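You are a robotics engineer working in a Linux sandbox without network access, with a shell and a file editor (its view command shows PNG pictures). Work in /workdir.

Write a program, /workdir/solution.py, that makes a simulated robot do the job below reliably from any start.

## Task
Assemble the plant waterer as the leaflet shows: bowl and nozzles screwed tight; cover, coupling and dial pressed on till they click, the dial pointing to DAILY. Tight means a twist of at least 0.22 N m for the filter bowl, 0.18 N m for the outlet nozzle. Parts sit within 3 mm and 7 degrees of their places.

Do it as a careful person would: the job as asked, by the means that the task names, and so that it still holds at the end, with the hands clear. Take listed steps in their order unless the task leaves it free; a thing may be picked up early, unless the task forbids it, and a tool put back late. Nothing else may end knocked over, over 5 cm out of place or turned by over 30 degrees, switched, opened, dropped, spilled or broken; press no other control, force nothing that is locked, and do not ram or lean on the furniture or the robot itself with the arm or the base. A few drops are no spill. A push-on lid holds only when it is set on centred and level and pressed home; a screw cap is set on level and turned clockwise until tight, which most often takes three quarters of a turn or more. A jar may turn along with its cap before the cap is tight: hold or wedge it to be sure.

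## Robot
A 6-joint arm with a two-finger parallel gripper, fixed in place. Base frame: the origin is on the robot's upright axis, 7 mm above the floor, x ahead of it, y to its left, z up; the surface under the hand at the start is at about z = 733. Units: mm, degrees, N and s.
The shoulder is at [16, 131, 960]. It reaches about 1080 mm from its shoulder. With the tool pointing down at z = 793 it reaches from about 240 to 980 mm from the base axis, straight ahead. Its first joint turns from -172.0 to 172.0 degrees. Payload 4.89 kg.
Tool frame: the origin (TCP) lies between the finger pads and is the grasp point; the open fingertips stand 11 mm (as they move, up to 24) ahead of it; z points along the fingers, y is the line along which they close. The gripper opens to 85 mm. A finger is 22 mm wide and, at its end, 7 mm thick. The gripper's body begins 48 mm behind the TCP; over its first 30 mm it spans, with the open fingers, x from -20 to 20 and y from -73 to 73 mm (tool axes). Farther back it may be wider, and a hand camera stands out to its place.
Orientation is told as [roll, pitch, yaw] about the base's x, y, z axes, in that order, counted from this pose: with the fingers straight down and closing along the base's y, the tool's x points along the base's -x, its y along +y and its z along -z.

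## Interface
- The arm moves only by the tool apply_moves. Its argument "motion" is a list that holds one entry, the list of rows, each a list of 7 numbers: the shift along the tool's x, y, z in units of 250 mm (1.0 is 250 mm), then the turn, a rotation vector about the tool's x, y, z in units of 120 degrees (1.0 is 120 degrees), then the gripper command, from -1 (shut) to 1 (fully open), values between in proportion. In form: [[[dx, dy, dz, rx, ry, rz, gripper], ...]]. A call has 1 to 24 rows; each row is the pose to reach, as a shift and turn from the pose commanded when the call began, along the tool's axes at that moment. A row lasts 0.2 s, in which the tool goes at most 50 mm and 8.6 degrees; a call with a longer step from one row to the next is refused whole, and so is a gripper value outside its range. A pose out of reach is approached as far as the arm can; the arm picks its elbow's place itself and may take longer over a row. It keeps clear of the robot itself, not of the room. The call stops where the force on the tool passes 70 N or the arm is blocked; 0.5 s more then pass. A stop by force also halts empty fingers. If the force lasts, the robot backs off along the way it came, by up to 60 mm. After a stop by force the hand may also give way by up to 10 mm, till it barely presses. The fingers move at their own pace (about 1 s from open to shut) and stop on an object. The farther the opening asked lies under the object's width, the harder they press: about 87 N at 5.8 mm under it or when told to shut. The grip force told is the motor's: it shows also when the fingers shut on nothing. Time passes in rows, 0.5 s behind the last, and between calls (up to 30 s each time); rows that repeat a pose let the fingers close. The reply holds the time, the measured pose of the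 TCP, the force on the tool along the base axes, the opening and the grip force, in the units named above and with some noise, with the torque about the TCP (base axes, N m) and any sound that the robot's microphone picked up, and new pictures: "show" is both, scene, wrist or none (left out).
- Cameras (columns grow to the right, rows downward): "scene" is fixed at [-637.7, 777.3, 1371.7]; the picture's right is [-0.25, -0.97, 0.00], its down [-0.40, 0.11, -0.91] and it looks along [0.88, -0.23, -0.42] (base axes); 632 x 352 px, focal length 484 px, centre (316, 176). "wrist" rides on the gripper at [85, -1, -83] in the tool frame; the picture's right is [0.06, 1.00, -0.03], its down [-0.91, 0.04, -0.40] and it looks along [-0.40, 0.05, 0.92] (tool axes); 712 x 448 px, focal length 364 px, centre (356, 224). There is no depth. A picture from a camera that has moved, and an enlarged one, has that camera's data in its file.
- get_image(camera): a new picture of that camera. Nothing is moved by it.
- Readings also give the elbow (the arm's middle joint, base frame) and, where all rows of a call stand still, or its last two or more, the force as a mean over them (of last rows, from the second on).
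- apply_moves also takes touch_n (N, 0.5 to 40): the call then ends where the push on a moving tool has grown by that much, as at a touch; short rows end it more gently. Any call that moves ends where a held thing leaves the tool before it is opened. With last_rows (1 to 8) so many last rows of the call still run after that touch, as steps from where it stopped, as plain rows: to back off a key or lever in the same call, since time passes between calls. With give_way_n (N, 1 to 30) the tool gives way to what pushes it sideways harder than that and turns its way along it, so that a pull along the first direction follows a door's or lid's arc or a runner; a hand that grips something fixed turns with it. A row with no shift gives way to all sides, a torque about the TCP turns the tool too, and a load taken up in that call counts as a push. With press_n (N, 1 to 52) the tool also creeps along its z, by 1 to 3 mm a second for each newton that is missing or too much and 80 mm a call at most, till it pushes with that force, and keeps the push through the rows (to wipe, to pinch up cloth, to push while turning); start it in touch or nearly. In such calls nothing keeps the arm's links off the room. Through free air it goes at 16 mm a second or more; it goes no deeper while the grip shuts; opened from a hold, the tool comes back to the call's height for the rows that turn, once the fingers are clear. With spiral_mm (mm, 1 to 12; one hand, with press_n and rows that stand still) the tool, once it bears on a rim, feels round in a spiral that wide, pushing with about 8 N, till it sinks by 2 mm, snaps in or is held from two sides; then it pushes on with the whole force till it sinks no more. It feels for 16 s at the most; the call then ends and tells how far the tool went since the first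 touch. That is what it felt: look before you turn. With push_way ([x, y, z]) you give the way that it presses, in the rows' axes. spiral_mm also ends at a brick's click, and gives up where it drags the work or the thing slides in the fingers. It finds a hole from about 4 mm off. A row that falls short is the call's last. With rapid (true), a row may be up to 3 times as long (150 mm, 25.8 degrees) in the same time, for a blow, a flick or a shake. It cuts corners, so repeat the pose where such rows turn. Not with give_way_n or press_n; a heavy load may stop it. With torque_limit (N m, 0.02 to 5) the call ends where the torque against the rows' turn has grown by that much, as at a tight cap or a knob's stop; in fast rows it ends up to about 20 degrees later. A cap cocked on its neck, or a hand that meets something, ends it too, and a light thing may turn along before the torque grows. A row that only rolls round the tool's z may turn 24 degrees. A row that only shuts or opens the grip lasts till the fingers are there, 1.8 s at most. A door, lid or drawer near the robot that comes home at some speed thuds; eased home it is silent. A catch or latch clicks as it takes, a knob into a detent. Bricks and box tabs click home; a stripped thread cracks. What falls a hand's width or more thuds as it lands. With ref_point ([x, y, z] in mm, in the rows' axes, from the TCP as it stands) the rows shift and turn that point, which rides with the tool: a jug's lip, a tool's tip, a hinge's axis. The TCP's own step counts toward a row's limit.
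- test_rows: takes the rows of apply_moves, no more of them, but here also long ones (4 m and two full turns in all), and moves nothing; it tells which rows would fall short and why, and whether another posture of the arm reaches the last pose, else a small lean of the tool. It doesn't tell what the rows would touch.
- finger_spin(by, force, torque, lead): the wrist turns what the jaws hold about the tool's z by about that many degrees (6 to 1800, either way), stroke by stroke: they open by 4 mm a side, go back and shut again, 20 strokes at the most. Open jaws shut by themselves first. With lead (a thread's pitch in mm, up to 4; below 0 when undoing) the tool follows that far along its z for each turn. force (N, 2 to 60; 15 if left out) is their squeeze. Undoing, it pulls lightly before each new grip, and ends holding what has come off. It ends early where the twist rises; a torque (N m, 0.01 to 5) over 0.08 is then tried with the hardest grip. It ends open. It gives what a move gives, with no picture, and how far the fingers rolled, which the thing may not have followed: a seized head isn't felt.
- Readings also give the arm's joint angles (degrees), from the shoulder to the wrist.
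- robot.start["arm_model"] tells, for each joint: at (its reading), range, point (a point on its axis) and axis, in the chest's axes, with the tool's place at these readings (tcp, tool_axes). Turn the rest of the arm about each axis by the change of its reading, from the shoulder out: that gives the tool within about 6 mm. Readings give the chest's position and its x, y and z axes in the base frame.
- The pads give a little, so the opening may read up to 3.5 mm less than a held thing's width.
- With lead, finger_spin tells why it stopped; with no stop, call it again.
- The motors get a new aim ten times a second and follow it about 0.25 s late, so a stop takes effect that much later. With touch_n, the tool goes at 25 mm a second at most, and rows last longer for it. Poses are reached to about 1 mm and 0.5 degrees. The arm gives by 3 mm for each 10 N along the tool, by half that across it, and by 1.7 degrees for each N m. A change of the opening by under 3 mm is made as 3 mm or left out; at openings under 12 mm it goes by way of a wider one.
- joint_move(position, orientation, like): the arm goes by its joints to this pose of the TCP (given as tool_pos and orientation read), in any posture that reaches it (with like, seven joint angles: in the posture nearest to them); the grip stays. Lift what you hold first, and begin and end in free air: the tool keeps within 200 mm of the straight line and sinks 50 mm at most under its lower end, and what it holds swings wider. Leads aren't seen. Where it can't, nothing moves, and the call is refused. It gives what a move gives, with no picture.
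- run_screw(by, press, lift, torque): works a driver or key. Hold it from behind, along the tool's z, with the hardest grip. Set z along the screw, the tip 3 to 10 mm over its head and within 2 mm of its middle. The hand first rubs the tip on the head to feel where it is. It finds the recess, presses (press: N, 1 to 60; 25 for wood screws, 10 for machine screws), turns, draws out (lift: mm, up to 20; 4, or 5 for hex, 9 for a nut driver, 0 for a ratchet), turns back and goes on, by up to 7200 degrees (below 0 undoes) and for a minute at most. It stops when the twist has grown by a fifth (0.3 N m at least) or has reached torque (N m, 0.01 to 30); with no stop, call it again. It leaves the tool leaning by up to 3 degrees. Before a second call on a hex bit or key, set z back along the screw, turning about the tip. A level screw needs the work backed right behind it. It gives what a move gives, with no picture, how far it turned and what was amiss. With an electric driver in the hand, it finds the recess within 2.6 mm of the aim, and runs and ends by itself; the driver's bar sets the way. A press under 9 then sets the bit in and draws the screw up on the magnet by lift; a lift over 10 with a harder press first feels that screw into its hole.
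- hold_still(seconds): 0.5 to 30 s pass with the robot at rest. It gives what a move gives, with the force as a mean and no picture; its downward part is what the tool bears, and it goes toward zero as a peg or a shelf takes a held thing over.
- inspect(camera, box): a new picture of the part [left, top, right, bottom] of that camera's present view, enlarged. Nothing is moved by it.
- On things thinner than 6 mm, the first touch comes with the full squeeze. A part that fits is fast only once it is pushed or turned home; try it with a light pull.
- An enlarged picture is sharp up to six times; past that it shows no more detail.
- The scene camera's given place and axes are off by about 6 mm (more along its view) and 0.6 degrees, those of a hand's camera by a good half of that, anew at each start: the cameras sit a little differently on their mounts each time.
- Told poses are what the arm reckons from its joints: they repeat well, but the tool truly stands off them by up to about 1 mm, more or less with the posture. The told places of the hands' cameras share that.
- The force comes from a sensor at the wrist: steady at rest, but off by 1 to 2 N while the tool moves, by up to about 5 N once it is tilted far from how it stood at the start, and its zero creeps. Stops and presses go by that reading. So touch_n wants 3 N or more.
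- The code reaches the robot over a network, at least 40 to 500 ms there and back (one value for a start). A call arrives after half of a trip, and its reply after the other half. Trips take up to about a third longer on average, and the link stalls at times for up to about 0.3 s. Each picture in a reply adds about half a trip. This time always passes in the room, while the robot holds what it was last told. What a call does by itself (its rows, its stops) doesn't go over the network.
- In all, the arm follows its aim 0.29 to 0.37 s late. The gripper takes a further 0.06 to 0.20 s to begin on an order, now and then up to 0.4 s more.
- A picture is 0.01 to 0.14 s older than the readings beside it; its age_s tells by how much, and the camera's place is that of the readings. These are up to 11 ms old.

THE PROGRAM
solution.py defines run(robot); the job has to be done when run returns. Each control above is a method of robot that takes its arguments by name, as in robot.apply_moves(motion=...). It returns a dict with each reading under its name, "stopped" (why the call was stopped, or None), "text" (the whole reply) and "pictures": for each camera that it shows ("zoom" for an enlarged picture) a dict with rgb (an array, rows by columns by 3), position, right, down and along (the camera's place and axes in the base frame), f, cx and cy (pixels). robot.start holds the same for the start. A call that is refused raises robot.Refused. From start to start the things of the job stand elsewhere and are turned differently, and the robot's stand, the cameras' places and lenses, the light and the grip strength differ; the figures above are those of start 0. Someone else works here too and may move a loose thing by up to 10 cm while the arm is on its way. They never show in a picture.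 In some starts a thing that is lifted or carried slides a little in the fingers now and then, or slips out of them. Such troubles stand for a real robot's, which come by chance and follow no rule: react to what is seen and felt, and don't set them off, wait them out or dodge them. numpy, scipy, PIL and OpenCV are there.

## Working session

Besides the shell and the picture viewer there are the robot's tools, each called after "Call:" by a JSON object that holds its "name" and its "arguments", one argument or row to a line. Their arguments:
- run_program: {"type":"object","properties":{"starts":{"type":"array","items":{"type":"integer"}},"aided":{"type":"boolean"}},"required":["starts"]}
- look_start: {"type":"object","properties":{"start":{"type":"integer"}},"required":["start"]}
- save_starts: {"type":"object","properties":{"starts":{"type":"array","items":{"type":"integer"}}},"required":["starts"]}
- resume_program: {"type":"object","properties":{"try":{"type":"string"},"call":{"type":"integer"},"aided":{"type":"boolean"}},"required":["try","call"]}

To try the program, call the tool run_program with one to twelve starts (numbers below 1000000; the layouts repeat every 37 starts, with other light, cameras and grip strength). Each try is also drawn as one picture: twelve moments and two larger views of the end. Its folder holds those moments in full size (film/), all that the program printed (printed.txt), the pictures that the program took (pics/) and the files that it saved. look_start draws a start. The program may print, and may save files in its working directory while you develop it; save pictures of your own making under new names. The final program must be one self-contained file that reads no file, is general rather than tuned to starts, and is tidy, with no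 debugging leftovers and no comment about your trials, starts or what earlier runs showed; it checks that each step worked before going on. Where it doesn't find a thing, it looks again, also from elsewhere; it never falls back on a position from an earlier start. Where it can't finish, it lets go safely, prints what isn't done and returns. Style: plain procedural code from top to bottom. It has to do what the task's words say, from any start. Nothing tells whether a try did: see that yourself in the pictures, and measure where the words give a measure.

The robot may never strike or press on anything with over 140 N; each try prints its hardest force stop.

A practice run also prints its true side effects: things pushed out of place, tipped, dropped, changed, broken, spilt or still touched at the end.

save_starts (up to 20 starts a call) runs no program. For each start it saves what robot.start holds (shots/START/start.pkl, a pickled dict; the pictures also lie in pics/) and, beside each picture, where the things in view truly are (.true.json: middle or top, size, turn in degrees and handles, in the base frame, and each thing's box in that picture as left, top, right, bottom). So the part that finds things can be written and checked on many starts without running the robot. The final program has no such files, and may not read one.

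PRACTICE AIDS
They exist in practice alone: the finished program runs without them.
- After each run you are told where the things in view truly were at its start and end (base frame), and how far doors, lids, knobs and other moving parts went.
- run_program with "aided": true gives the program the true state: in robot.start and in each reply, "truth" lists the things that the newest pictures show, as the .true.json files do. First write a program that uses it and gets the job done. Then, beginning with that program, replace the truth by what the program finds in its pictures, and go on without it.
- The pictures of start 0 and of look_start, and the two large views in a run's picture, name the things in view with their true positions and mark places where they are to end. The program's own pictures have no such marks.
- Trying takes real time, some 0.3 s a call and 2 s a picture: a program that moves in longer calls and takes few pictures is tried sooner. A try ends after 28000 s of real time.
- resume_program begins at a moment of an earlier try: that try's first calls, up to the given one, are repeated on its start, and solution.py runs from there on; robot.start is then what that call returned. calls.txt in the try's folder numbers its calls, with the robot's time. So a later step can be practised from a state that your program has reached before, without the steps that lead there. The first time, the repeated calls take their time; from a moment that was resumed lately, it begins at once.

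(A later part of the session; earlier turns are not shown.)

Call:
{"name": "look_start", "arguments": {
  "start": 1
}}

```text
t: 0.0
tool_pos: [420.9, 432.4, 1023.4]
orientation: [0.0, 0.1, 0.1]
contact_force: [0.0, 0.0, 0.0]
torque: [0.0, 0.0, 0.0]
gripper_width: 85.3
grip_force: 0.2
joint angles: [36.3, 9.8, 0.0, 97.1, 106.7, 89.9, 36.2]
elbow: [113.9, 47.9, 1378.9]
chest position: [0.1, -0.0, 959.9]
chest axes: [[1.0, 0.0, 0.0], [0.0, 1.0, 0.0], [0.0, 0.0, 1.0]]
pictures: runs/002_start1/pics/000_scene.png, runs/002_start1/pics/000_wrist.png
```

View /workdir/runs/002_start1/pics/000_scene.png

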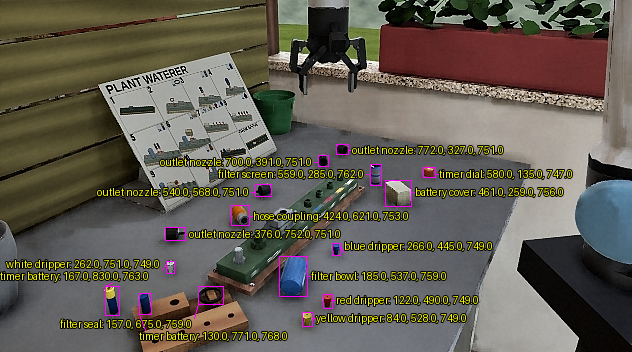

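```bash
cd /workdir; mkdir -p src; cat > src/x_base.py <<'E'
import pickle, os
import numpy as np
import cv2
from scipy.spatial.transform import Rotation as Rot
R0=np.diag([-1.,1.,-1.])
class S: pass
def unit(v):
    v=np.asarray(v,float); return v/np.linalg.norm(v)
def rot(axis,deg): return Rot.from_rotvec(unit(axis)*np.radians(deg)).as_matrix()
def note(r):
    S.r=r
    if 'tool_pos' in r:
        S.p=np.array(r['tool_pos'],float); S.R=Rot.from_euler('xyz',r['orientation'],degrees=True).as_matrix()@R0
    return r
def begin(robot):
    S.robot=robot; note(robot.start); S.g=1.0; S.n=0
def rows_to(p,R,g,step=45,astep=8):
    d=S.R.T@(np.array(p,float)-S.p); w=np.degrees(Rot.from_matrix(S.R.T@R).as_rotvec())
    n=max(1,int(np.ceil(max(np.linalg.norm(d)/step,np.linalg.norm(w)/astep))))
    return [list(d*k/n/250)+list(w*k/n/120)+[g] for k in range(1,n+1)]
def go(p,R=None,width=None,step=45,astep=8,**kw):
    if R is None: R=S.R
    if width is not None: S.g=width/42.5-1
    while True:
        rows=rows_to(p,R,S.g,step,astep)
        r=note(S.robot.apply_moves(motion=[[[float(x) for x in q] for q in rows[:24]]],**kw))
        if len(rows)<=24 or r['stopped']: return r
def keep(name,pic):
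    pic=dict(pic); pic['tool_p']=S.p; pic['tool_R']=S.R; pic['width']=S.r.get('gripper_width')
    pickle.dump(pic,open(f'{name}.pkl','wb')); cv2.imwrite(f'{name}.png',pic['rgb'][:,:,::-1])
    return pic
def snap(name,cam='wrist'):
    r=S.robot.get_image(camera=cam); return keep(name,r['pictures'][cam])
def zoom(name,box,cam='wrist'):
    r=S.robot.inspect(camera=cam,box=[int(b) for b in box]); return keep(name,r['pictures']['zoom'])
def proj(pic,P):
    d=np.asarray(P,float)-pic['position']; z=d@pic['along']
    return np.stack([pic['cx']+pic['f']*(d@pic['right'])/z,pic['cy']+pic['f']*(d@pic['down'])/z],-1)
def Rdown(yaw,pitch=0): return rot([0,0,1],yaw)@rot([0,1,0],pitch)@R0
E
cat > src/x1.py <<'E'
def run(robot):
    begin(robot)
    print(os.getcwd())
    r=go([610,470,1000],Rdown(45,-25)); print(r['text']); print({k:v for k,v in r.items() if k not in('text',)})
    r=robot.get_image(camera='wrist'); print(r['text']); print(r.keys())
    snap('leaf')
    r=robot.inspect(camera='wrist',box=[200,100,400,200]); print(r['text']); print(r.keys()); z=r['pictures']['zoom']; print(z['rgb'].shape,{k:v for k,v in z.items() if k!='rgb'})
    r=robot.inspect(camera='wrist',box=[200,100,300,200]); z=r['pictures']['zoom']; print(z['rgb'].shape,{k:v for k,v in z.items() if k!='rgb'})
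    for i in range(3):
        for j in range(3):
            zoom(f'leaf{i}{j}',[90+j*170,0+i*110,90+j*170+200,i*110+126])
    zoom('sleaf',[150,65,310,200],'scene')
    go([560,400,950],Rdown(45,0)); snap('body')
    for j in range(4): zoom(f'body{j}',[j*170,130,j*170+200,256])
E
cat src/x_base.py src/x1.py > solution.py
```

```text
(no output)
```

Call:
{"name": "run_program", "arguments": {
  "starts": [0]
}}

```text
start 0: the program ran to its end; ended at 7 s after 21 calls; force stops 0; side effects: none; picture: runs/003_start0/film.png
truly, at the start (base frame, mm): filter seal middle [412.0, 618.0, 754.0], turned -49.0 degrees; filter screen middle [948.0, 225.0, 758.0], turned 31.0 degrees; timer battery middle [293.0, 435.0, 758.0], turned 11.0 degrees; timer battery middle [347.0, 700.0, 764.0], turned -49.0 degrees; blue dripper middle [508.0, 395.0, 743.0], turned -148.0 degrees; red dripper middle [548.0, 693.0, 743.0], turned 65.0 degrees; yellow dripper middle [633.0, 476.0, 743.0], turned -7.0 degrees; white dripper middle [517.0, 778.0, 743.0], turned -15.0 degrees; filter bowl middle [886.0, 282.0, 754.0], turned -28.0 degrees; battery cover middle [788.0, 350.0, 751.0], turned -53.0 degrees; timer dial middle [842.0, 54.0, 742.0], turned 101.0 degrees; hose coupling middle [188.0, 722.0, 748.0], turned 5.0 degrees; outlet nozzle middle [649.0, 542.0, 746.0], turned -61.0 degrees; outlet nozzle middle [917.0, 119.0, 746.0], turned 136.0 degrees; outlet nozzle middle [696.0, 419.0, 746.0], turned -58.0 degrees; outlet nozzle middle [520.0, 269.0, 746.0], turned 114.0 degrees
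truly, at the end (base frame, mm): filter seal middle [412.0, 618.0, 754.0], turned -49.0 degrees; filter screen middle [948.0, 225.0, 758.0], turned 31.0 degrees; timer battery middle [293.0, 435.0, 758.0], turned 11.0 degrees; timer battery middle [347.0, 700.0, 764.0], turned -49.0 degrees; blue dripper middle [508.0, 395.0, 743.0], turned -148.0 degrees; red dripper middle [548.0, 693.0, 743.0], turned 65.0 degrees; yellow dripper middle [633.0, 476.0, 743.0], turned -7.0 degrees; white dripper middle [517.0, 778.0, 743.0], turned -15.0 degrees; filter bowl middle [886.0, 282.0, 754.0], turned -28.0 degrees; battery cover middle [788.0, 350.0, 751.0], turned -53.0 degrees; timer dial middle [842.0, 54.0, 742.0], turned 101.0 degrees; hose coupling middle [188.0, 722.0, 748.0], turned 5.0 degrees; outlet nozzle middle [649.0, 542.0, 746.0], turned -61.0 degrees; outlet nozzle middle [917.0, 119.0, 746.0], turned 136.0 degrees; outlet nozzle middle [696.0, 419.0, 746.0], turned -58.0 degrees; outlet nozzle middle [520.0, 269.0, 746.0], turned 114.0 degrees
/workdir/runs/003_start0
t: 2.1
tool_pos: [610.2, 470.7, 1000.3]
orientation: [-0.2, -24.8, 45.0]
contact_force: [1.0, -0.7, 0.2]
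torque: [0.09, 0.12, 0.08]
gripper_width: 85.2
grip_force: 0.1
joint angles: [27.5, 22.7, 0.0, 93.3, 139.9, 82.9, -16.0]
elbow: [203.0, 82.0, 1351.9]
joints allow a turn about the tool's z of: [190.0, -160.0]
chest position: [0.0, 0.0, 960.2]
chest axes: [[1.0, 0.0, -0.0001], [0.0, 1.0, 0.0], [0.0001, 0.0, 1.0]]
{'stopped': None, 't': 2.1, 'tool_pos': [610.2, 470.7, 1000.3], 'orientation': [-0.2, -24.8, 45.0], 'contact_force': [1.0, -0.7, 0.2], 'torque': [0.09, 0.12, 0.08], 'gripper_width': 85.2, 'grip_force': 0.1, 'joint angles': [27.5, 22.7, 0.0, 93.3, 139.9, 82.9, -16.0], 'elbow': [203.0, 82.0, 1351.9], "joints allow a turn about the tool's z of": [190.0, -160.0], 'chest position': [0.0, 0.0, 960.2], 'chest axes': [[1.0, 0.0, -0.0001], [0.0, 1.0, 0.0], [0.0001, 0.0, 1.0]], 'pictures': {}}
taken
dict_keys(['stopped', 'text', 'taken', 'pictures'])
3.56 times; it has an f, cx and cy of its own
dict_keys(['stopped', 'text', '3.56 times; it has an f, cx and cy of its own', 'pictures'])
(448, 712, 3) {'position': array([ 532. ,  389.8, 1039.4]), 'right': array([-0.7495,  0.6621, -0.0014]), 'down': array([0.436 , 0.4951, 0.7515]), 'along': array([ 0.4982,  0.5626, -0.6597]), 'f': 1294.7, 'cx': 555.4, 'cy': 487.4, 'age_s': 0.118}
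(448, 712, 3) {'position': array([ 532. ,  389.8, 1039.4]), 'right': array([-0.7494,  0.6622, -0.0013]), 'down': array([0.436 , 0.4949, 0.7516]), 'along': array([ 0.4984,  0.5627, -0.6596]), 'f': 1629.3, 'cx': 830.9, 'cy': 555.5, 'age_s': 0.121}
```

```bash
cd /workdir; ls runs/003_start0 runs/003_start0/pics; cat runs/003_start0/calls.txt | head; cat > mont.py <<'E'
import sys,numpy as np,cv2
out,cols=sys.argv[1],int(sys.argv[2]); fs=sys.argv[3:]
sc=1.0
if fs[0].replace('.','').isdigit(): sc=float(fs[0]); fs=fs[1:]
ims=[cv2.imread(f) for f in fs]
ims=[cv2.resize(i,None,fx=sc,fy=sc,interpolation=cv2.INTER_AREA if sc<1 else cv2.INTER_CUBIC) for i in ims]
H=max(i.shape[0] for i in ims);W=max(i.shape[1] for i in ims)
M=np.zeros((H*((len(ims)+cols-1)//cols),W*cols,3),np.uint8)
for k,i in enumerate(ims):
    cv2.putText(i,fs[k].split('/')[-1][:-4],(3,12),0,0.4,(0,255,255),1)
    M[k//cols*H:k//cols*H+i.shape[0],k%cols*W:k%cols*W+i.shape[1]]=i
cv2.imwrite(out,M)
E
python3 mont.py v/a.png 3 runs/003_start0/leaf[012][012].png
```

```text
runs/003_start0:
body.pkl
body.png
body0.pkl
body0.png
body1.pkl
body1.png
body2.pkl
body2.png
body3.pkl
body3.png
calls.txt
film
film.png
leaf.pkl
leaf.png
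leaf00.pkl
leaf00.png
leaf01.pkl
leaf01.png
leaf02.pkl
leaf02.png
leaf10.pkl
leaf10.png
leaf11.pkl
leaf11.png
leaf12.pkl
leaf12.png
leaf20.pkl
leaf20.png
leaf21.pkl
leaf21.png
leaf22.pkl
leaf22.png
pics
printed.txt
sleaf.pkl
sleaf.png
solution.py

runs/003_start0/pics:
000_scene.json
000_scene.png
000_wrist.json
000_wrist.png
002_wrist.json
002_wrist.png
003_wrist.json
003_wrist.png
004_zoom.json
004_zoom.png
005_zoom.json
005_zoom.png
006_zoom.json
006_zoom.png
007_zoom.json
007_zoom.png
008_zoom.json
008_zoom.png
009_zoom.json
009_zoom.png
010_zoom.json
010_zoom.png
011_zoom.json
011_zoom.png
012_zoom.json
012_zoom.png
013_zoom.json
013_zoom.png
014_zoom.json
014_zoom.png
015_zoom.json
015_zoom.png
018_wrist.json
018_wrist.png
019_zoom.json
019_zoom.png
020_zoom.json
020_zoom.png
021_zoom.json
021_zoom.png
022_zoom.json
022_zoom.png
1 2.1 s apply_moves
2 2.2 s get_image
3 2.3 s get_image
4 2.5 s inspect
5 2.7 s inspect
6 2.8 s inspect
7 3.0 s inspect
8 3.2 s inspect
9 3.3 s inspect
10 3.5 s inspect
```

View /workdir/runs/003_start0/leaf.png

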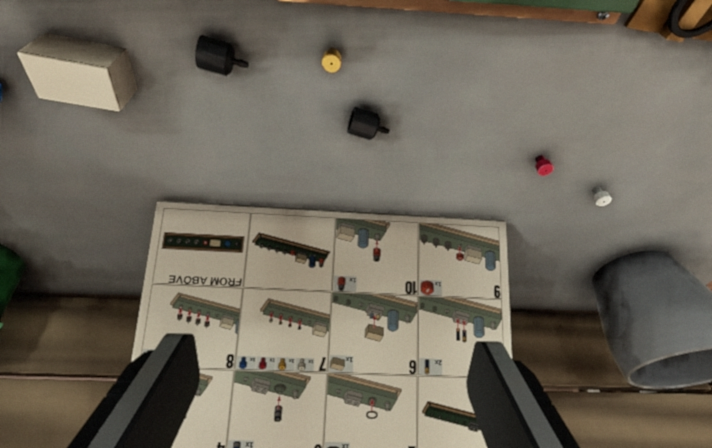

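View /workdir/v/a.png

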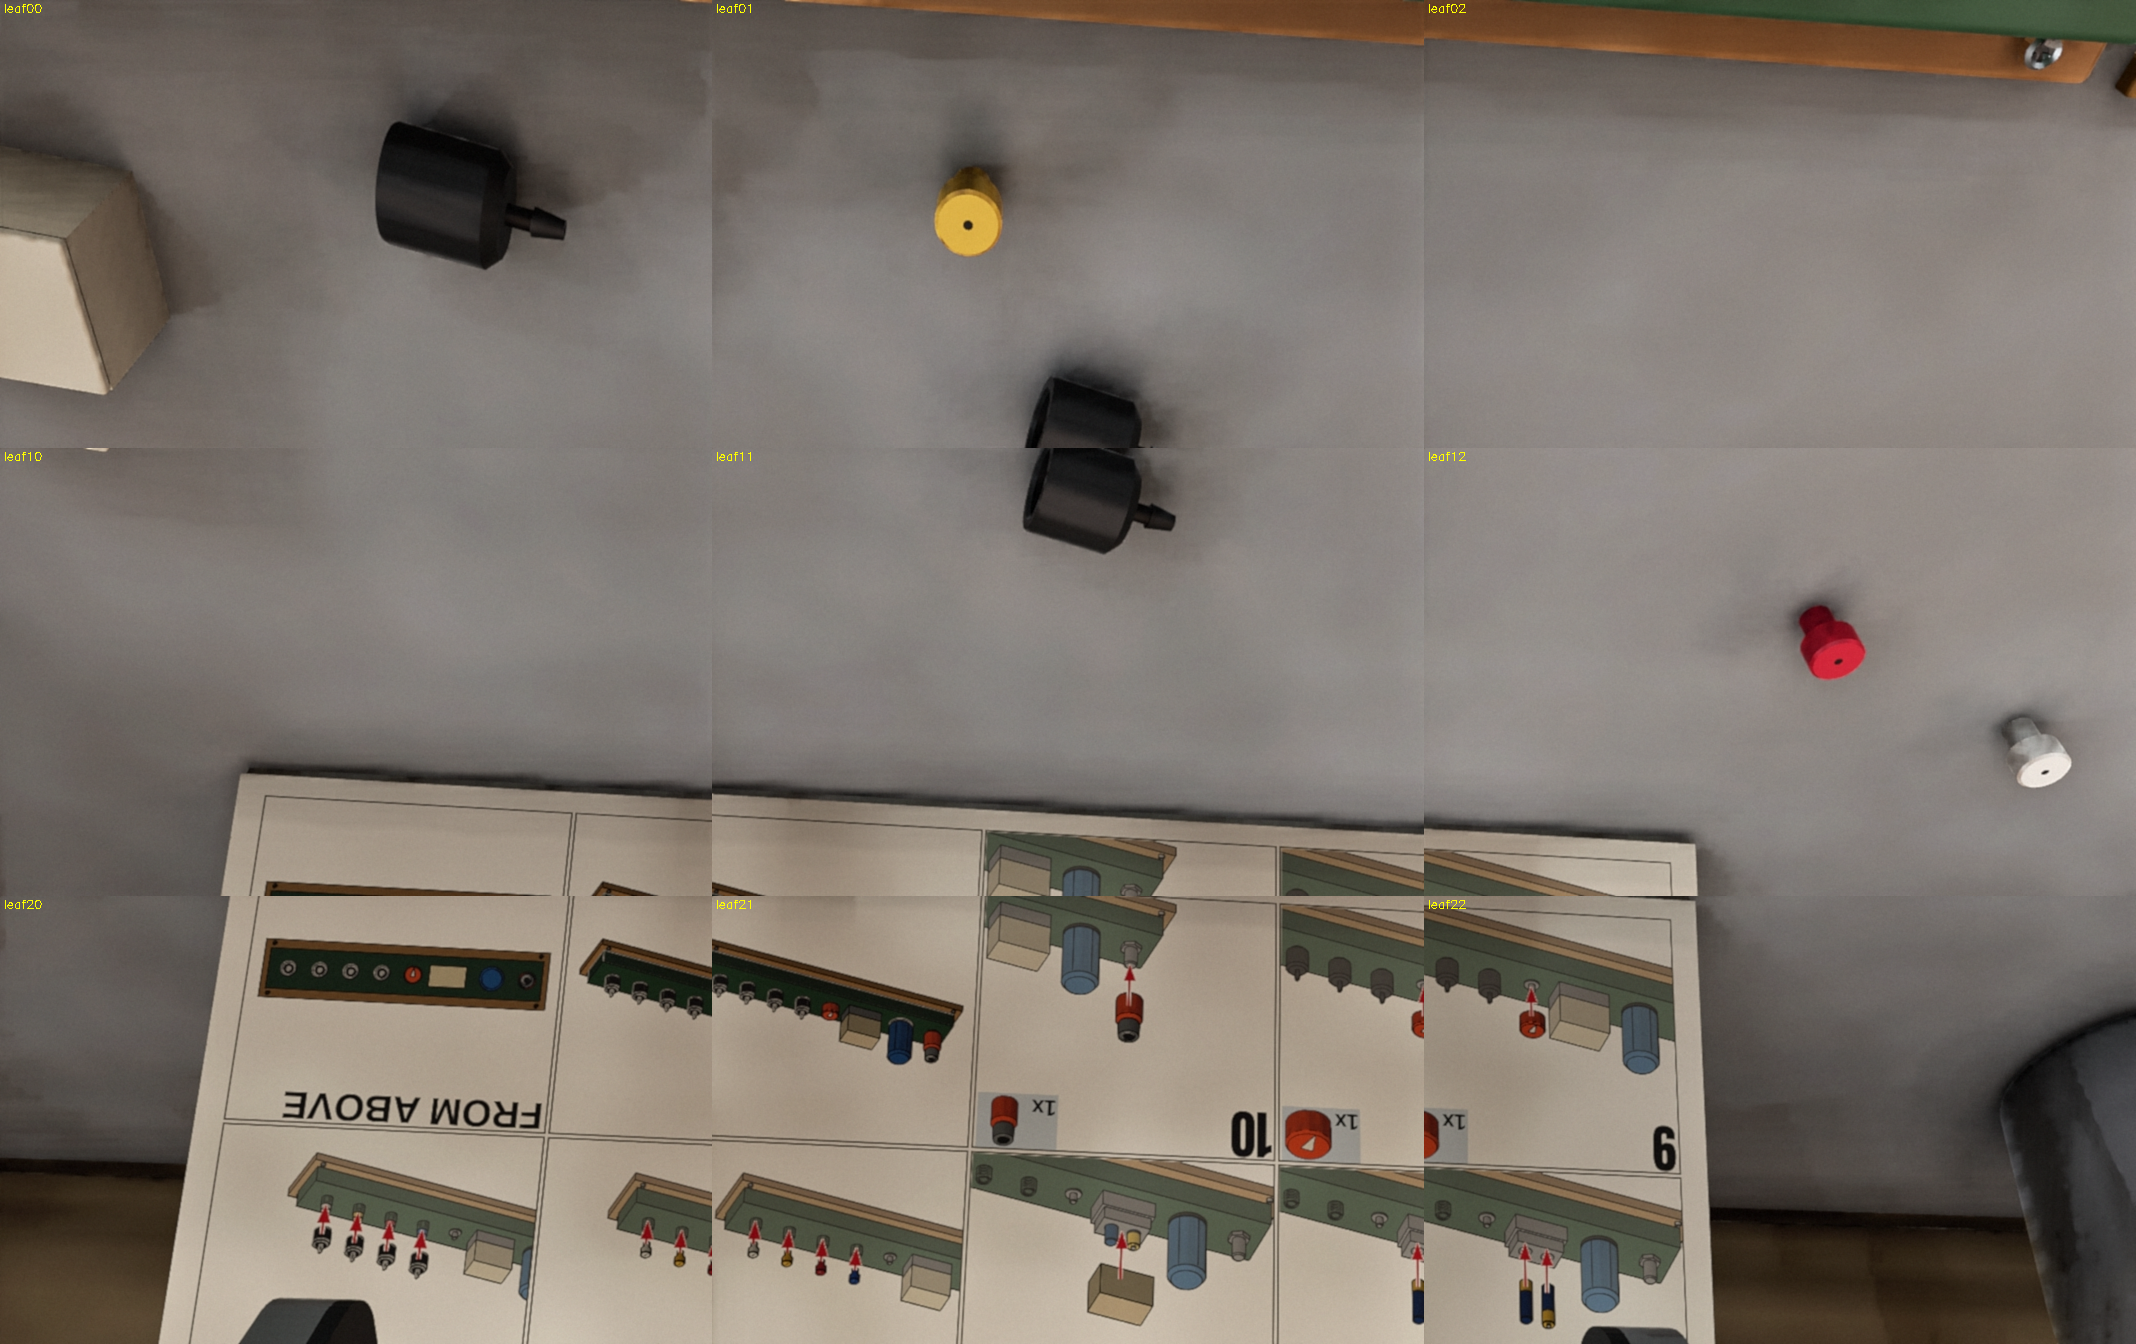

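```bash
cd /workdir; cat > u.py <<'E'
import pickle,numpy as np
def L(f): return pickle.load(open(f,'rb'))
def ray(p,u,v): return p['along']+p['right']*(u-p['cx'])/p['f']+p['down']*(v-p['cy'])/p['f']
def onz(p,u,v,z):
    d=ray(p,u,v); return p['position']+d*(z-p['position'][2])/d[2]
def proj(pic,P):
    d=np.asarray(P,float)-pic['position']; z=d@pic['along']
    return np.stack([pic['cx']+pic['f']*(d@pic['right'])/z,pic['cy']+pic['f']*(d@pic['down'])/z],-1)
def tri(obs):
    A=np.zeros((3,3));b=np.zeros(3)
    for p,u,v in obs:
        d=ray(p,u,v);d/=np.linalg.norm(d);M=np.eye(3)-np.outer(d,d);A+=M;b+=M@p['position']
    return np.linalg.solve(A,b)
np.set_printoptions(precision=2,suppress=True,linewidth=160)
E
python3 -c "
from u import *
p=L('runs/003_start0/leaf.pkl'); print(onz(p,158,203,733),onz(p,507,222,733))
p=L('shots/0/start.pkl')['pictures']['wrist']
for uv in [(318,369),(412,297),(452,267),(505,245),(560,195),(625,157)]: print(onz(p,*uv,775))
"; python3 mont.py v/a.png 2 runs/003_start0/body.png runs/003_start0/body[0-3].png runs/003_start0/sleaf.png
```

```text
[915.85 465.49 733.  ] [616.83 774.31 733.  ]
[740.35 259.77 775.  ]
[627.04 366.47 775.  ]
[585.42 406.56 775.  ]
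[555.58 460.28 775.  ]
[495.9  504.76 775.  ]
[453.56 558.84 775.  ]
```

View /workdir/v/a.png

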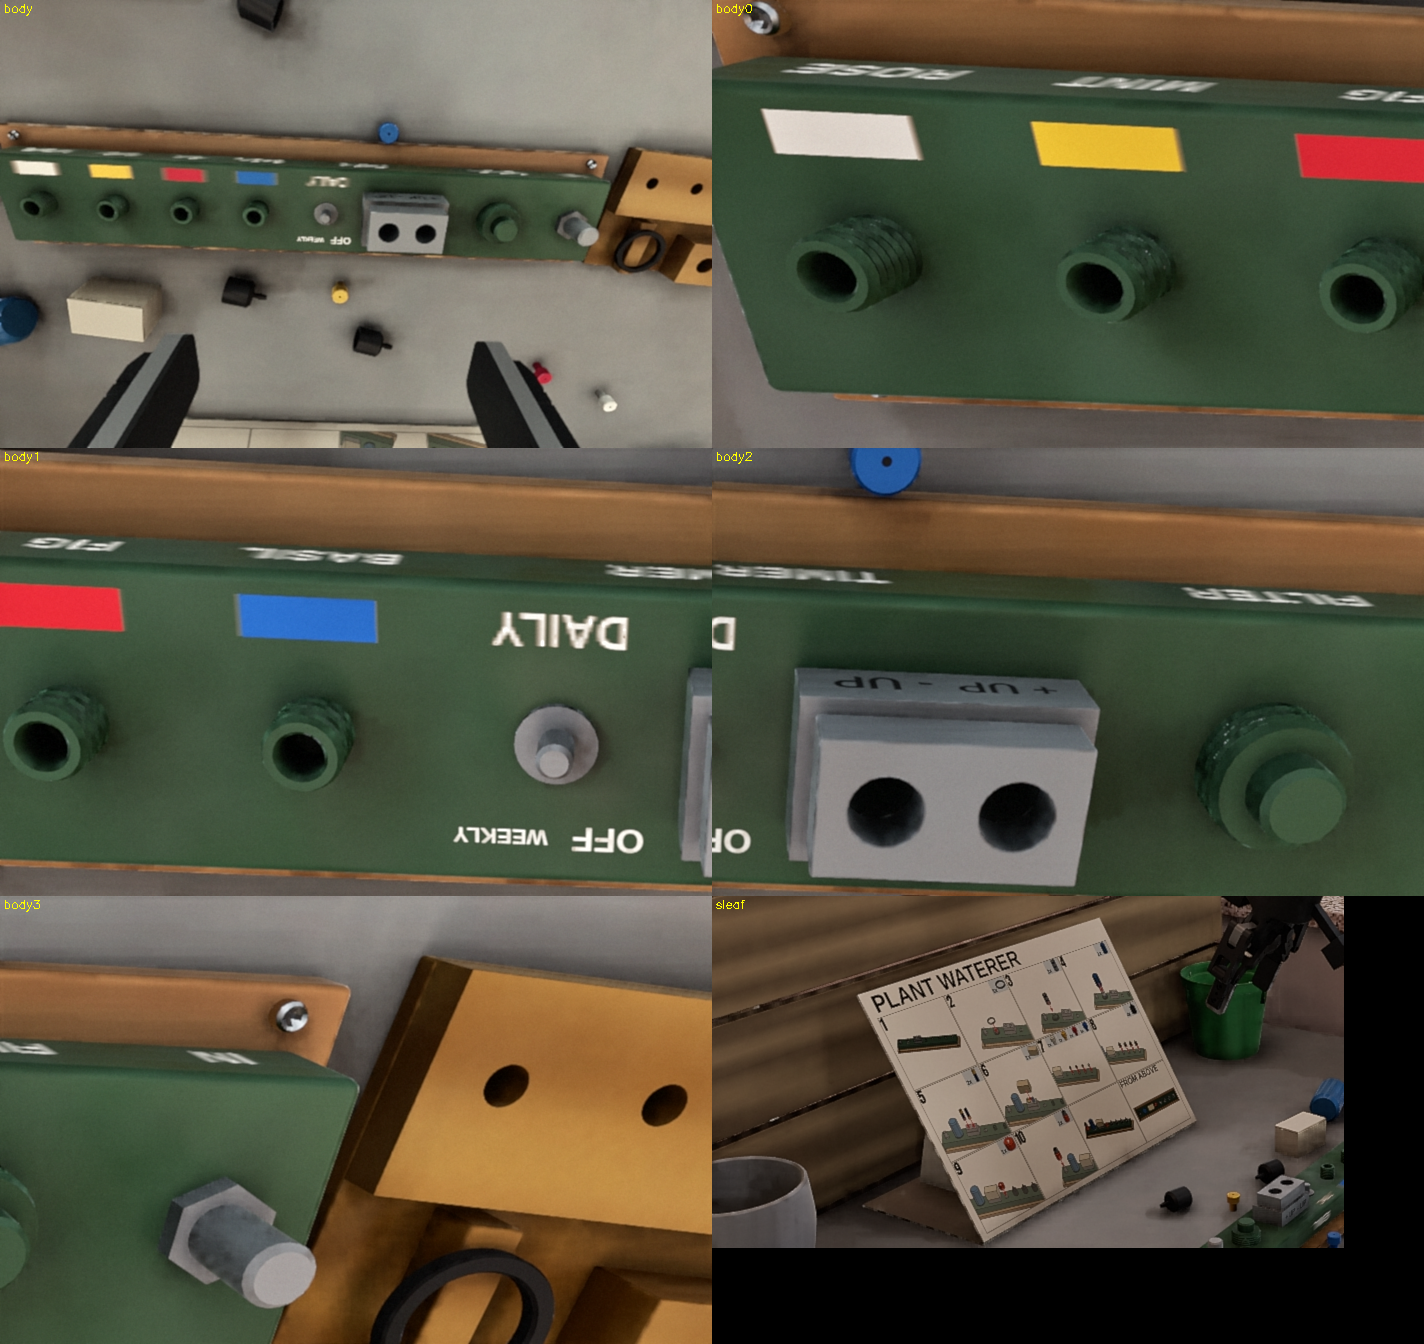

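```bash
cd /workdir; cat >> src/x_base.py <<'E'
def cam_tool():
    st=S.robot.start; w=st['pictures']['wrist']
    R=Rot.from_euler('xyz',st['orientation'],degrees=True).as_matrix()@R0
    return R.T@(w['position']-np.array(st['tool_pos'])), R.T@np.stack([w['right'],w['down'],w['along']],1), w['f']
def cur_cam():
    c,A,f=cam_tool(); A=S.R@A
    return dict(position=S.p+S.R@c,right=A[:,0],down=A[:,1],along=A[:,2],f=f,cx=356.,cy=224.)
def aim(P,yaw,pitch,dist,v=200):
    c,A,f=cam_tool(); R=Rdown(yaw,pitch)
    d=unit(R@A@np.array([0,(v-224)/f,1]))
    return go(np.array(P)-d*dist-R@c,R)
def zat(name,P,w):
    cam=cur_cam(); u,v=proj(cam,P); z=(np.array(P)-cam['position'])@cam['along']
    h=max(w*cam['f']/z,712/6)/2
    u=np.clip(u,h,712-h); v=np.clip(v,h*.63,448-h*.63)
    return zoom(name,[u-h,v-h*.629,u+h,v+h*.629])
E
cat > src/x1.py <<'E'
def run(robot):
    begin(robot)
    c,A,f=cam_tool(); R=Rdown(44,-42)
    go(np.array([615,473,1028])-R@c,R); snap('leaf')
    a=np.array([616.8,774.3,733]); b=np.array([915.85,465.5,733]); up=np.array([.718*.5,.695*.5,.866])
    for i in range(3):
        for j in range(4):
            zat(f'leaf{i}{j}',a+(b-a)*(j+.5)/4+up*(2.5-i)*92,175)
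    T={'out':(720,280,775),'dial':(598,402,775),'box':(552,452,785),'filt':(498,508,775),'inl':(453,556,780),'rack':(390,640,755),'bat':(347,700,764)}
    for k,(yaw,pitch) in enumerate([(44,20),(44,-25),(44,-40)]):
        for n,P in (list(T.items()) if k%2==0 else list(T.items())[::-1]):
            aim(P,yaw,pitch,250); zat(f'{n}{k}',P,110 if n!='rack' else 170)
    go([400,500,1000],Rdown(44))
    T={'bat1':(293,435,758),'coup':(188,722,748),'noz':(520,269,746),'dl':(842,54,742),'scr':(948,225,758),'bowl':(886,282,754),'cov':(788,350,751),'drip':(548,693,743)}
    for n,P in T.items():
        for k,(yaw,pitch) in enumerate([(44,20),(44,-30),(-30,-30)]):
            if n=='bat1' and k: yaw=[0,-20,-45][k]
            aim(P,yaw,pitch,280); zat(f'{n}{k}',P,110)
E
cat src/x_base.py src/x1.py > solution.py
```

```text
(no output)
```

Call:
{"name": "run_program", "arguments": {
  "starts": [0],
  "aided": true
}}

```text
start 0: the program ran to its end; ended at 106 s after 105 calls; force stops 0; side effects: none; picture: runs/004_start0/film.png
truly, at the start (base frame, mm): filter seal middle [412.0, 618.0, 754.0], turned -49.0 degrees; filter screen middle [948.0, 225.0, 758.0], turned 31.0 degrees; timer battery middle [293.0, 435.0, 758.0], turned 11.0 degrees; timer battery middle [347.0, 700.0, 764.0], turned -49.0 degrees; blue dripper middle [508.0, 395.0, 743.0], turned -148.0 degrees; red dripper middle [548.0, 693.0, 743.0], turned 65.0 degrees; yellow dripper middle [633.0, 476.0, 743.0], turned -7.0 degrees; white dripper middle [517.0, 778.0, 743.0], turned -15.0 degrees; filter bowl middle [886.0, 282.0, 754.0], turned -28.0 degrees; battery cover middle [788.0, 350.0, 751.0], turned -53.0 degrees; timer dial middle [842.0, 54.0, 742.0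], turned 101.0 degrees; hose coupling middle [188.0, 722.0, 748.0], turned 5.0 degrees; outlet nozzle middle [649.0, 542.0, 746.0], turned -61.0 degrees; outlet nozzle middle [917.0, 119.0, 746.0], turned 136.0 degrees; outlet nozzle middle [696.0, 419.0, 746.0], turned -58.0 degrees; outlet nozzle middle [520.0, 269.0, 746.0], turned 114.0 degrees
truly, at the end (base frame, mm): filter seal middle [412.0, 618.0, 754.0], turned -49.0 degrees; filter screen middle [948.0, 225.0, 758.0], turned 31.0 degrees; timer battery middle [293.0, 435.0, 758.0], turned 11.0 degrees; timer battery middle [347.0, 700.0, 764.0], turned -49.0 degrees; blue dripper middle [508.0, 395.0, 743.0], turned -148.0 degrees; red dripper middle [548.0, 693.0, 743.0], turned 65.0 degrees; yellow dripper middle [633.0, 476.0, 743.0], turned -7.0 degrees; white dripper middle [517.0, 778.0, 743.0], turned -15.0 degrees; filter bowl middle [886.0, 282.0, 754.0], turned -28.0 degrees; battery cover middle [788.0, 350.0, 751.0], turned -53.0 degrees; timer dial middle [842.0, 54.0, 742.0], turned 101.0 degrees; hose coupling middle [188.0, 722.0, 748.0], turned 5.0 degrees; outlet nozzle middle [649.0, 542.0, 746.0], turned -61.0 degrees; outlet nozzle middle [917.0, 119.0, 746.0], turned 136.0 degrees; outlet nozzle middle [696.0, 419.0, 746.0], turned -58.0 degrees; outlet nozzle middle [520.0, 269.0, 746.0], turned 114.0 degrees
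```

```bash
cd /workdir; python3 -c "
import cv2,numpy as np
M=np.vstack([np.hstack([cv2.imread(f'runs/004_start0/leaf{i}{j}.png')[::-1,::-1][:,110:600] for j in range(4)]) for i in range(3)])
cv2.imwrite('v/a.png',M)"; python3 mont.py v/b.png 3 0.8 runs/004_start0/{out,dial,box,filt,inl,rack}[012].png
```

```text
(no output)
```

View /workdir/v/a.png

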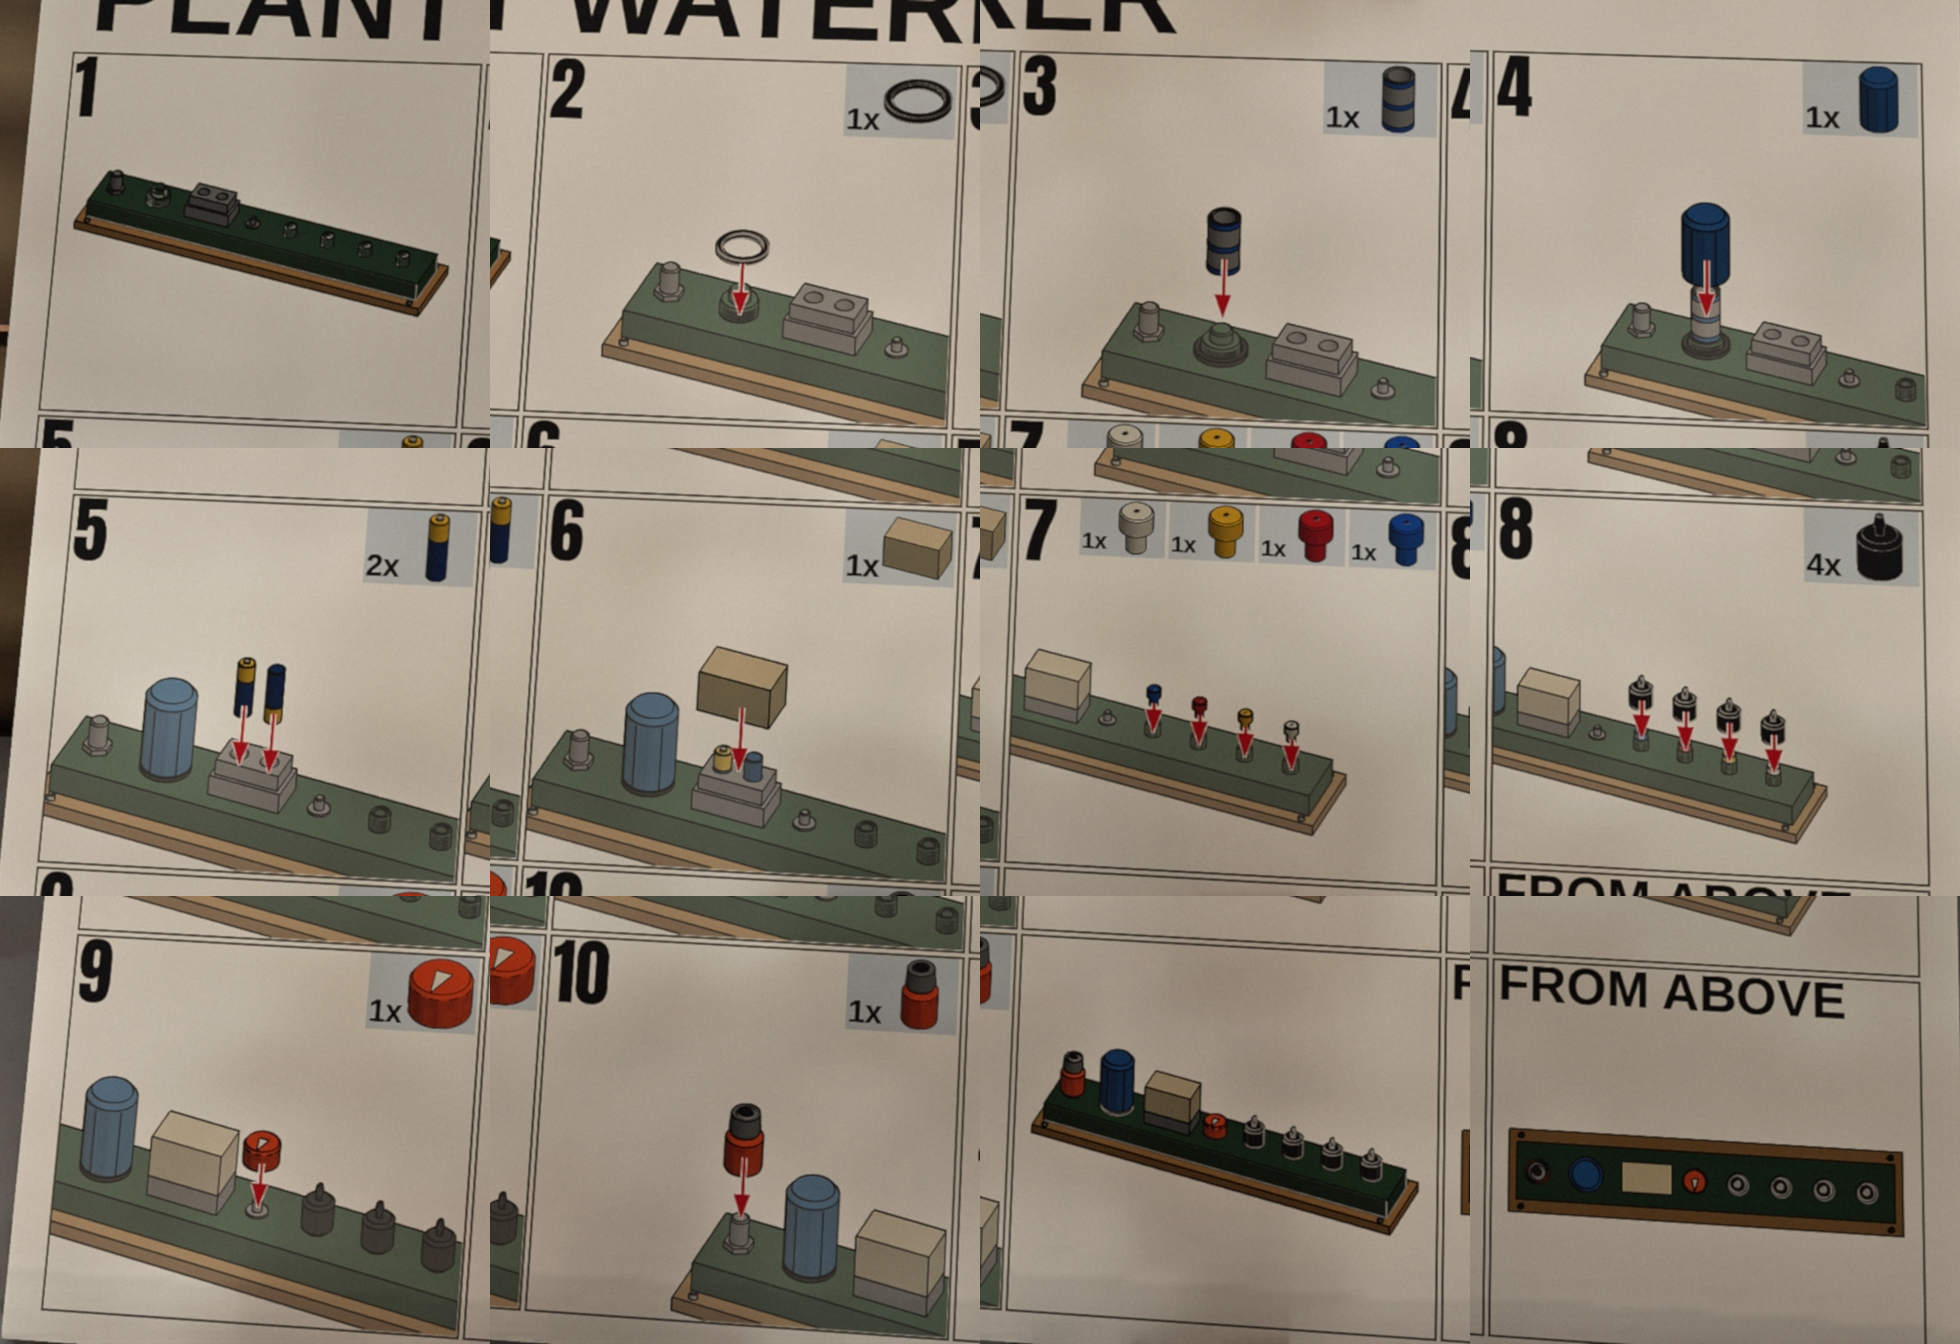

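View /workdir/v/b.png

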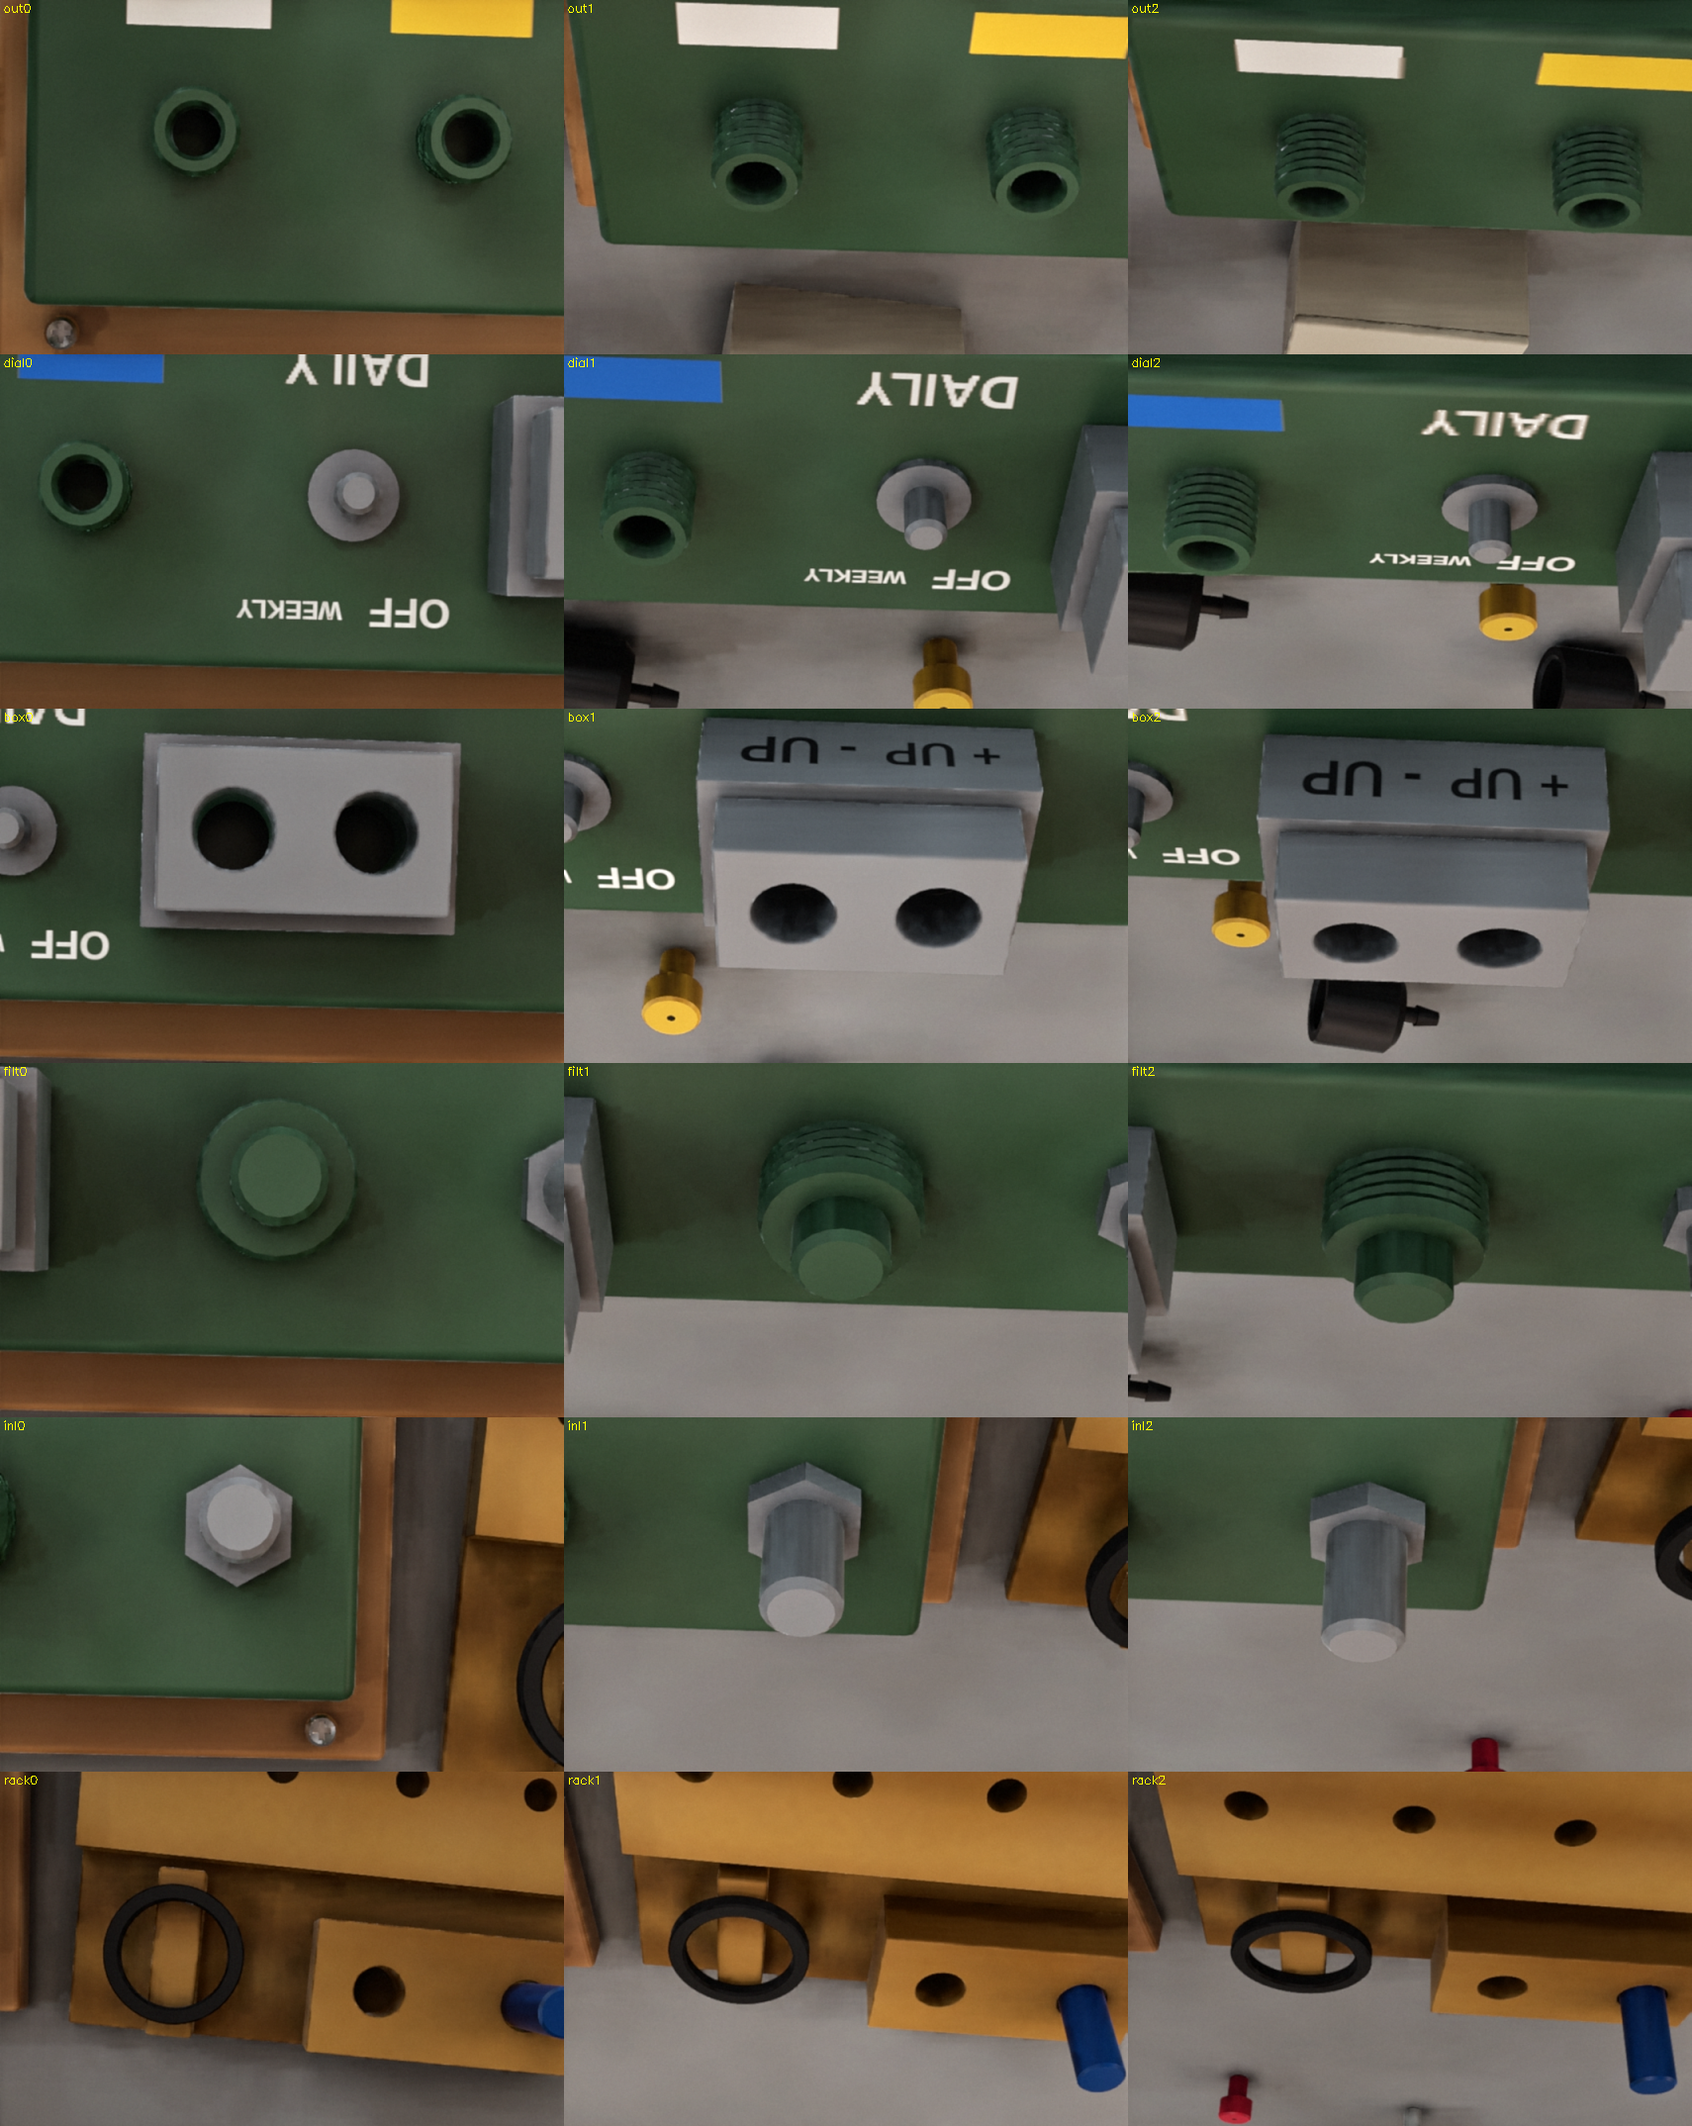

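```bash
cd /workdir; python3 mont.py v/b.png 4 0.7 runs/004_start0/{bat1,coup,noz,dl,scr,bowl,cov,drip}[012].png
```

```text
(no output)
```

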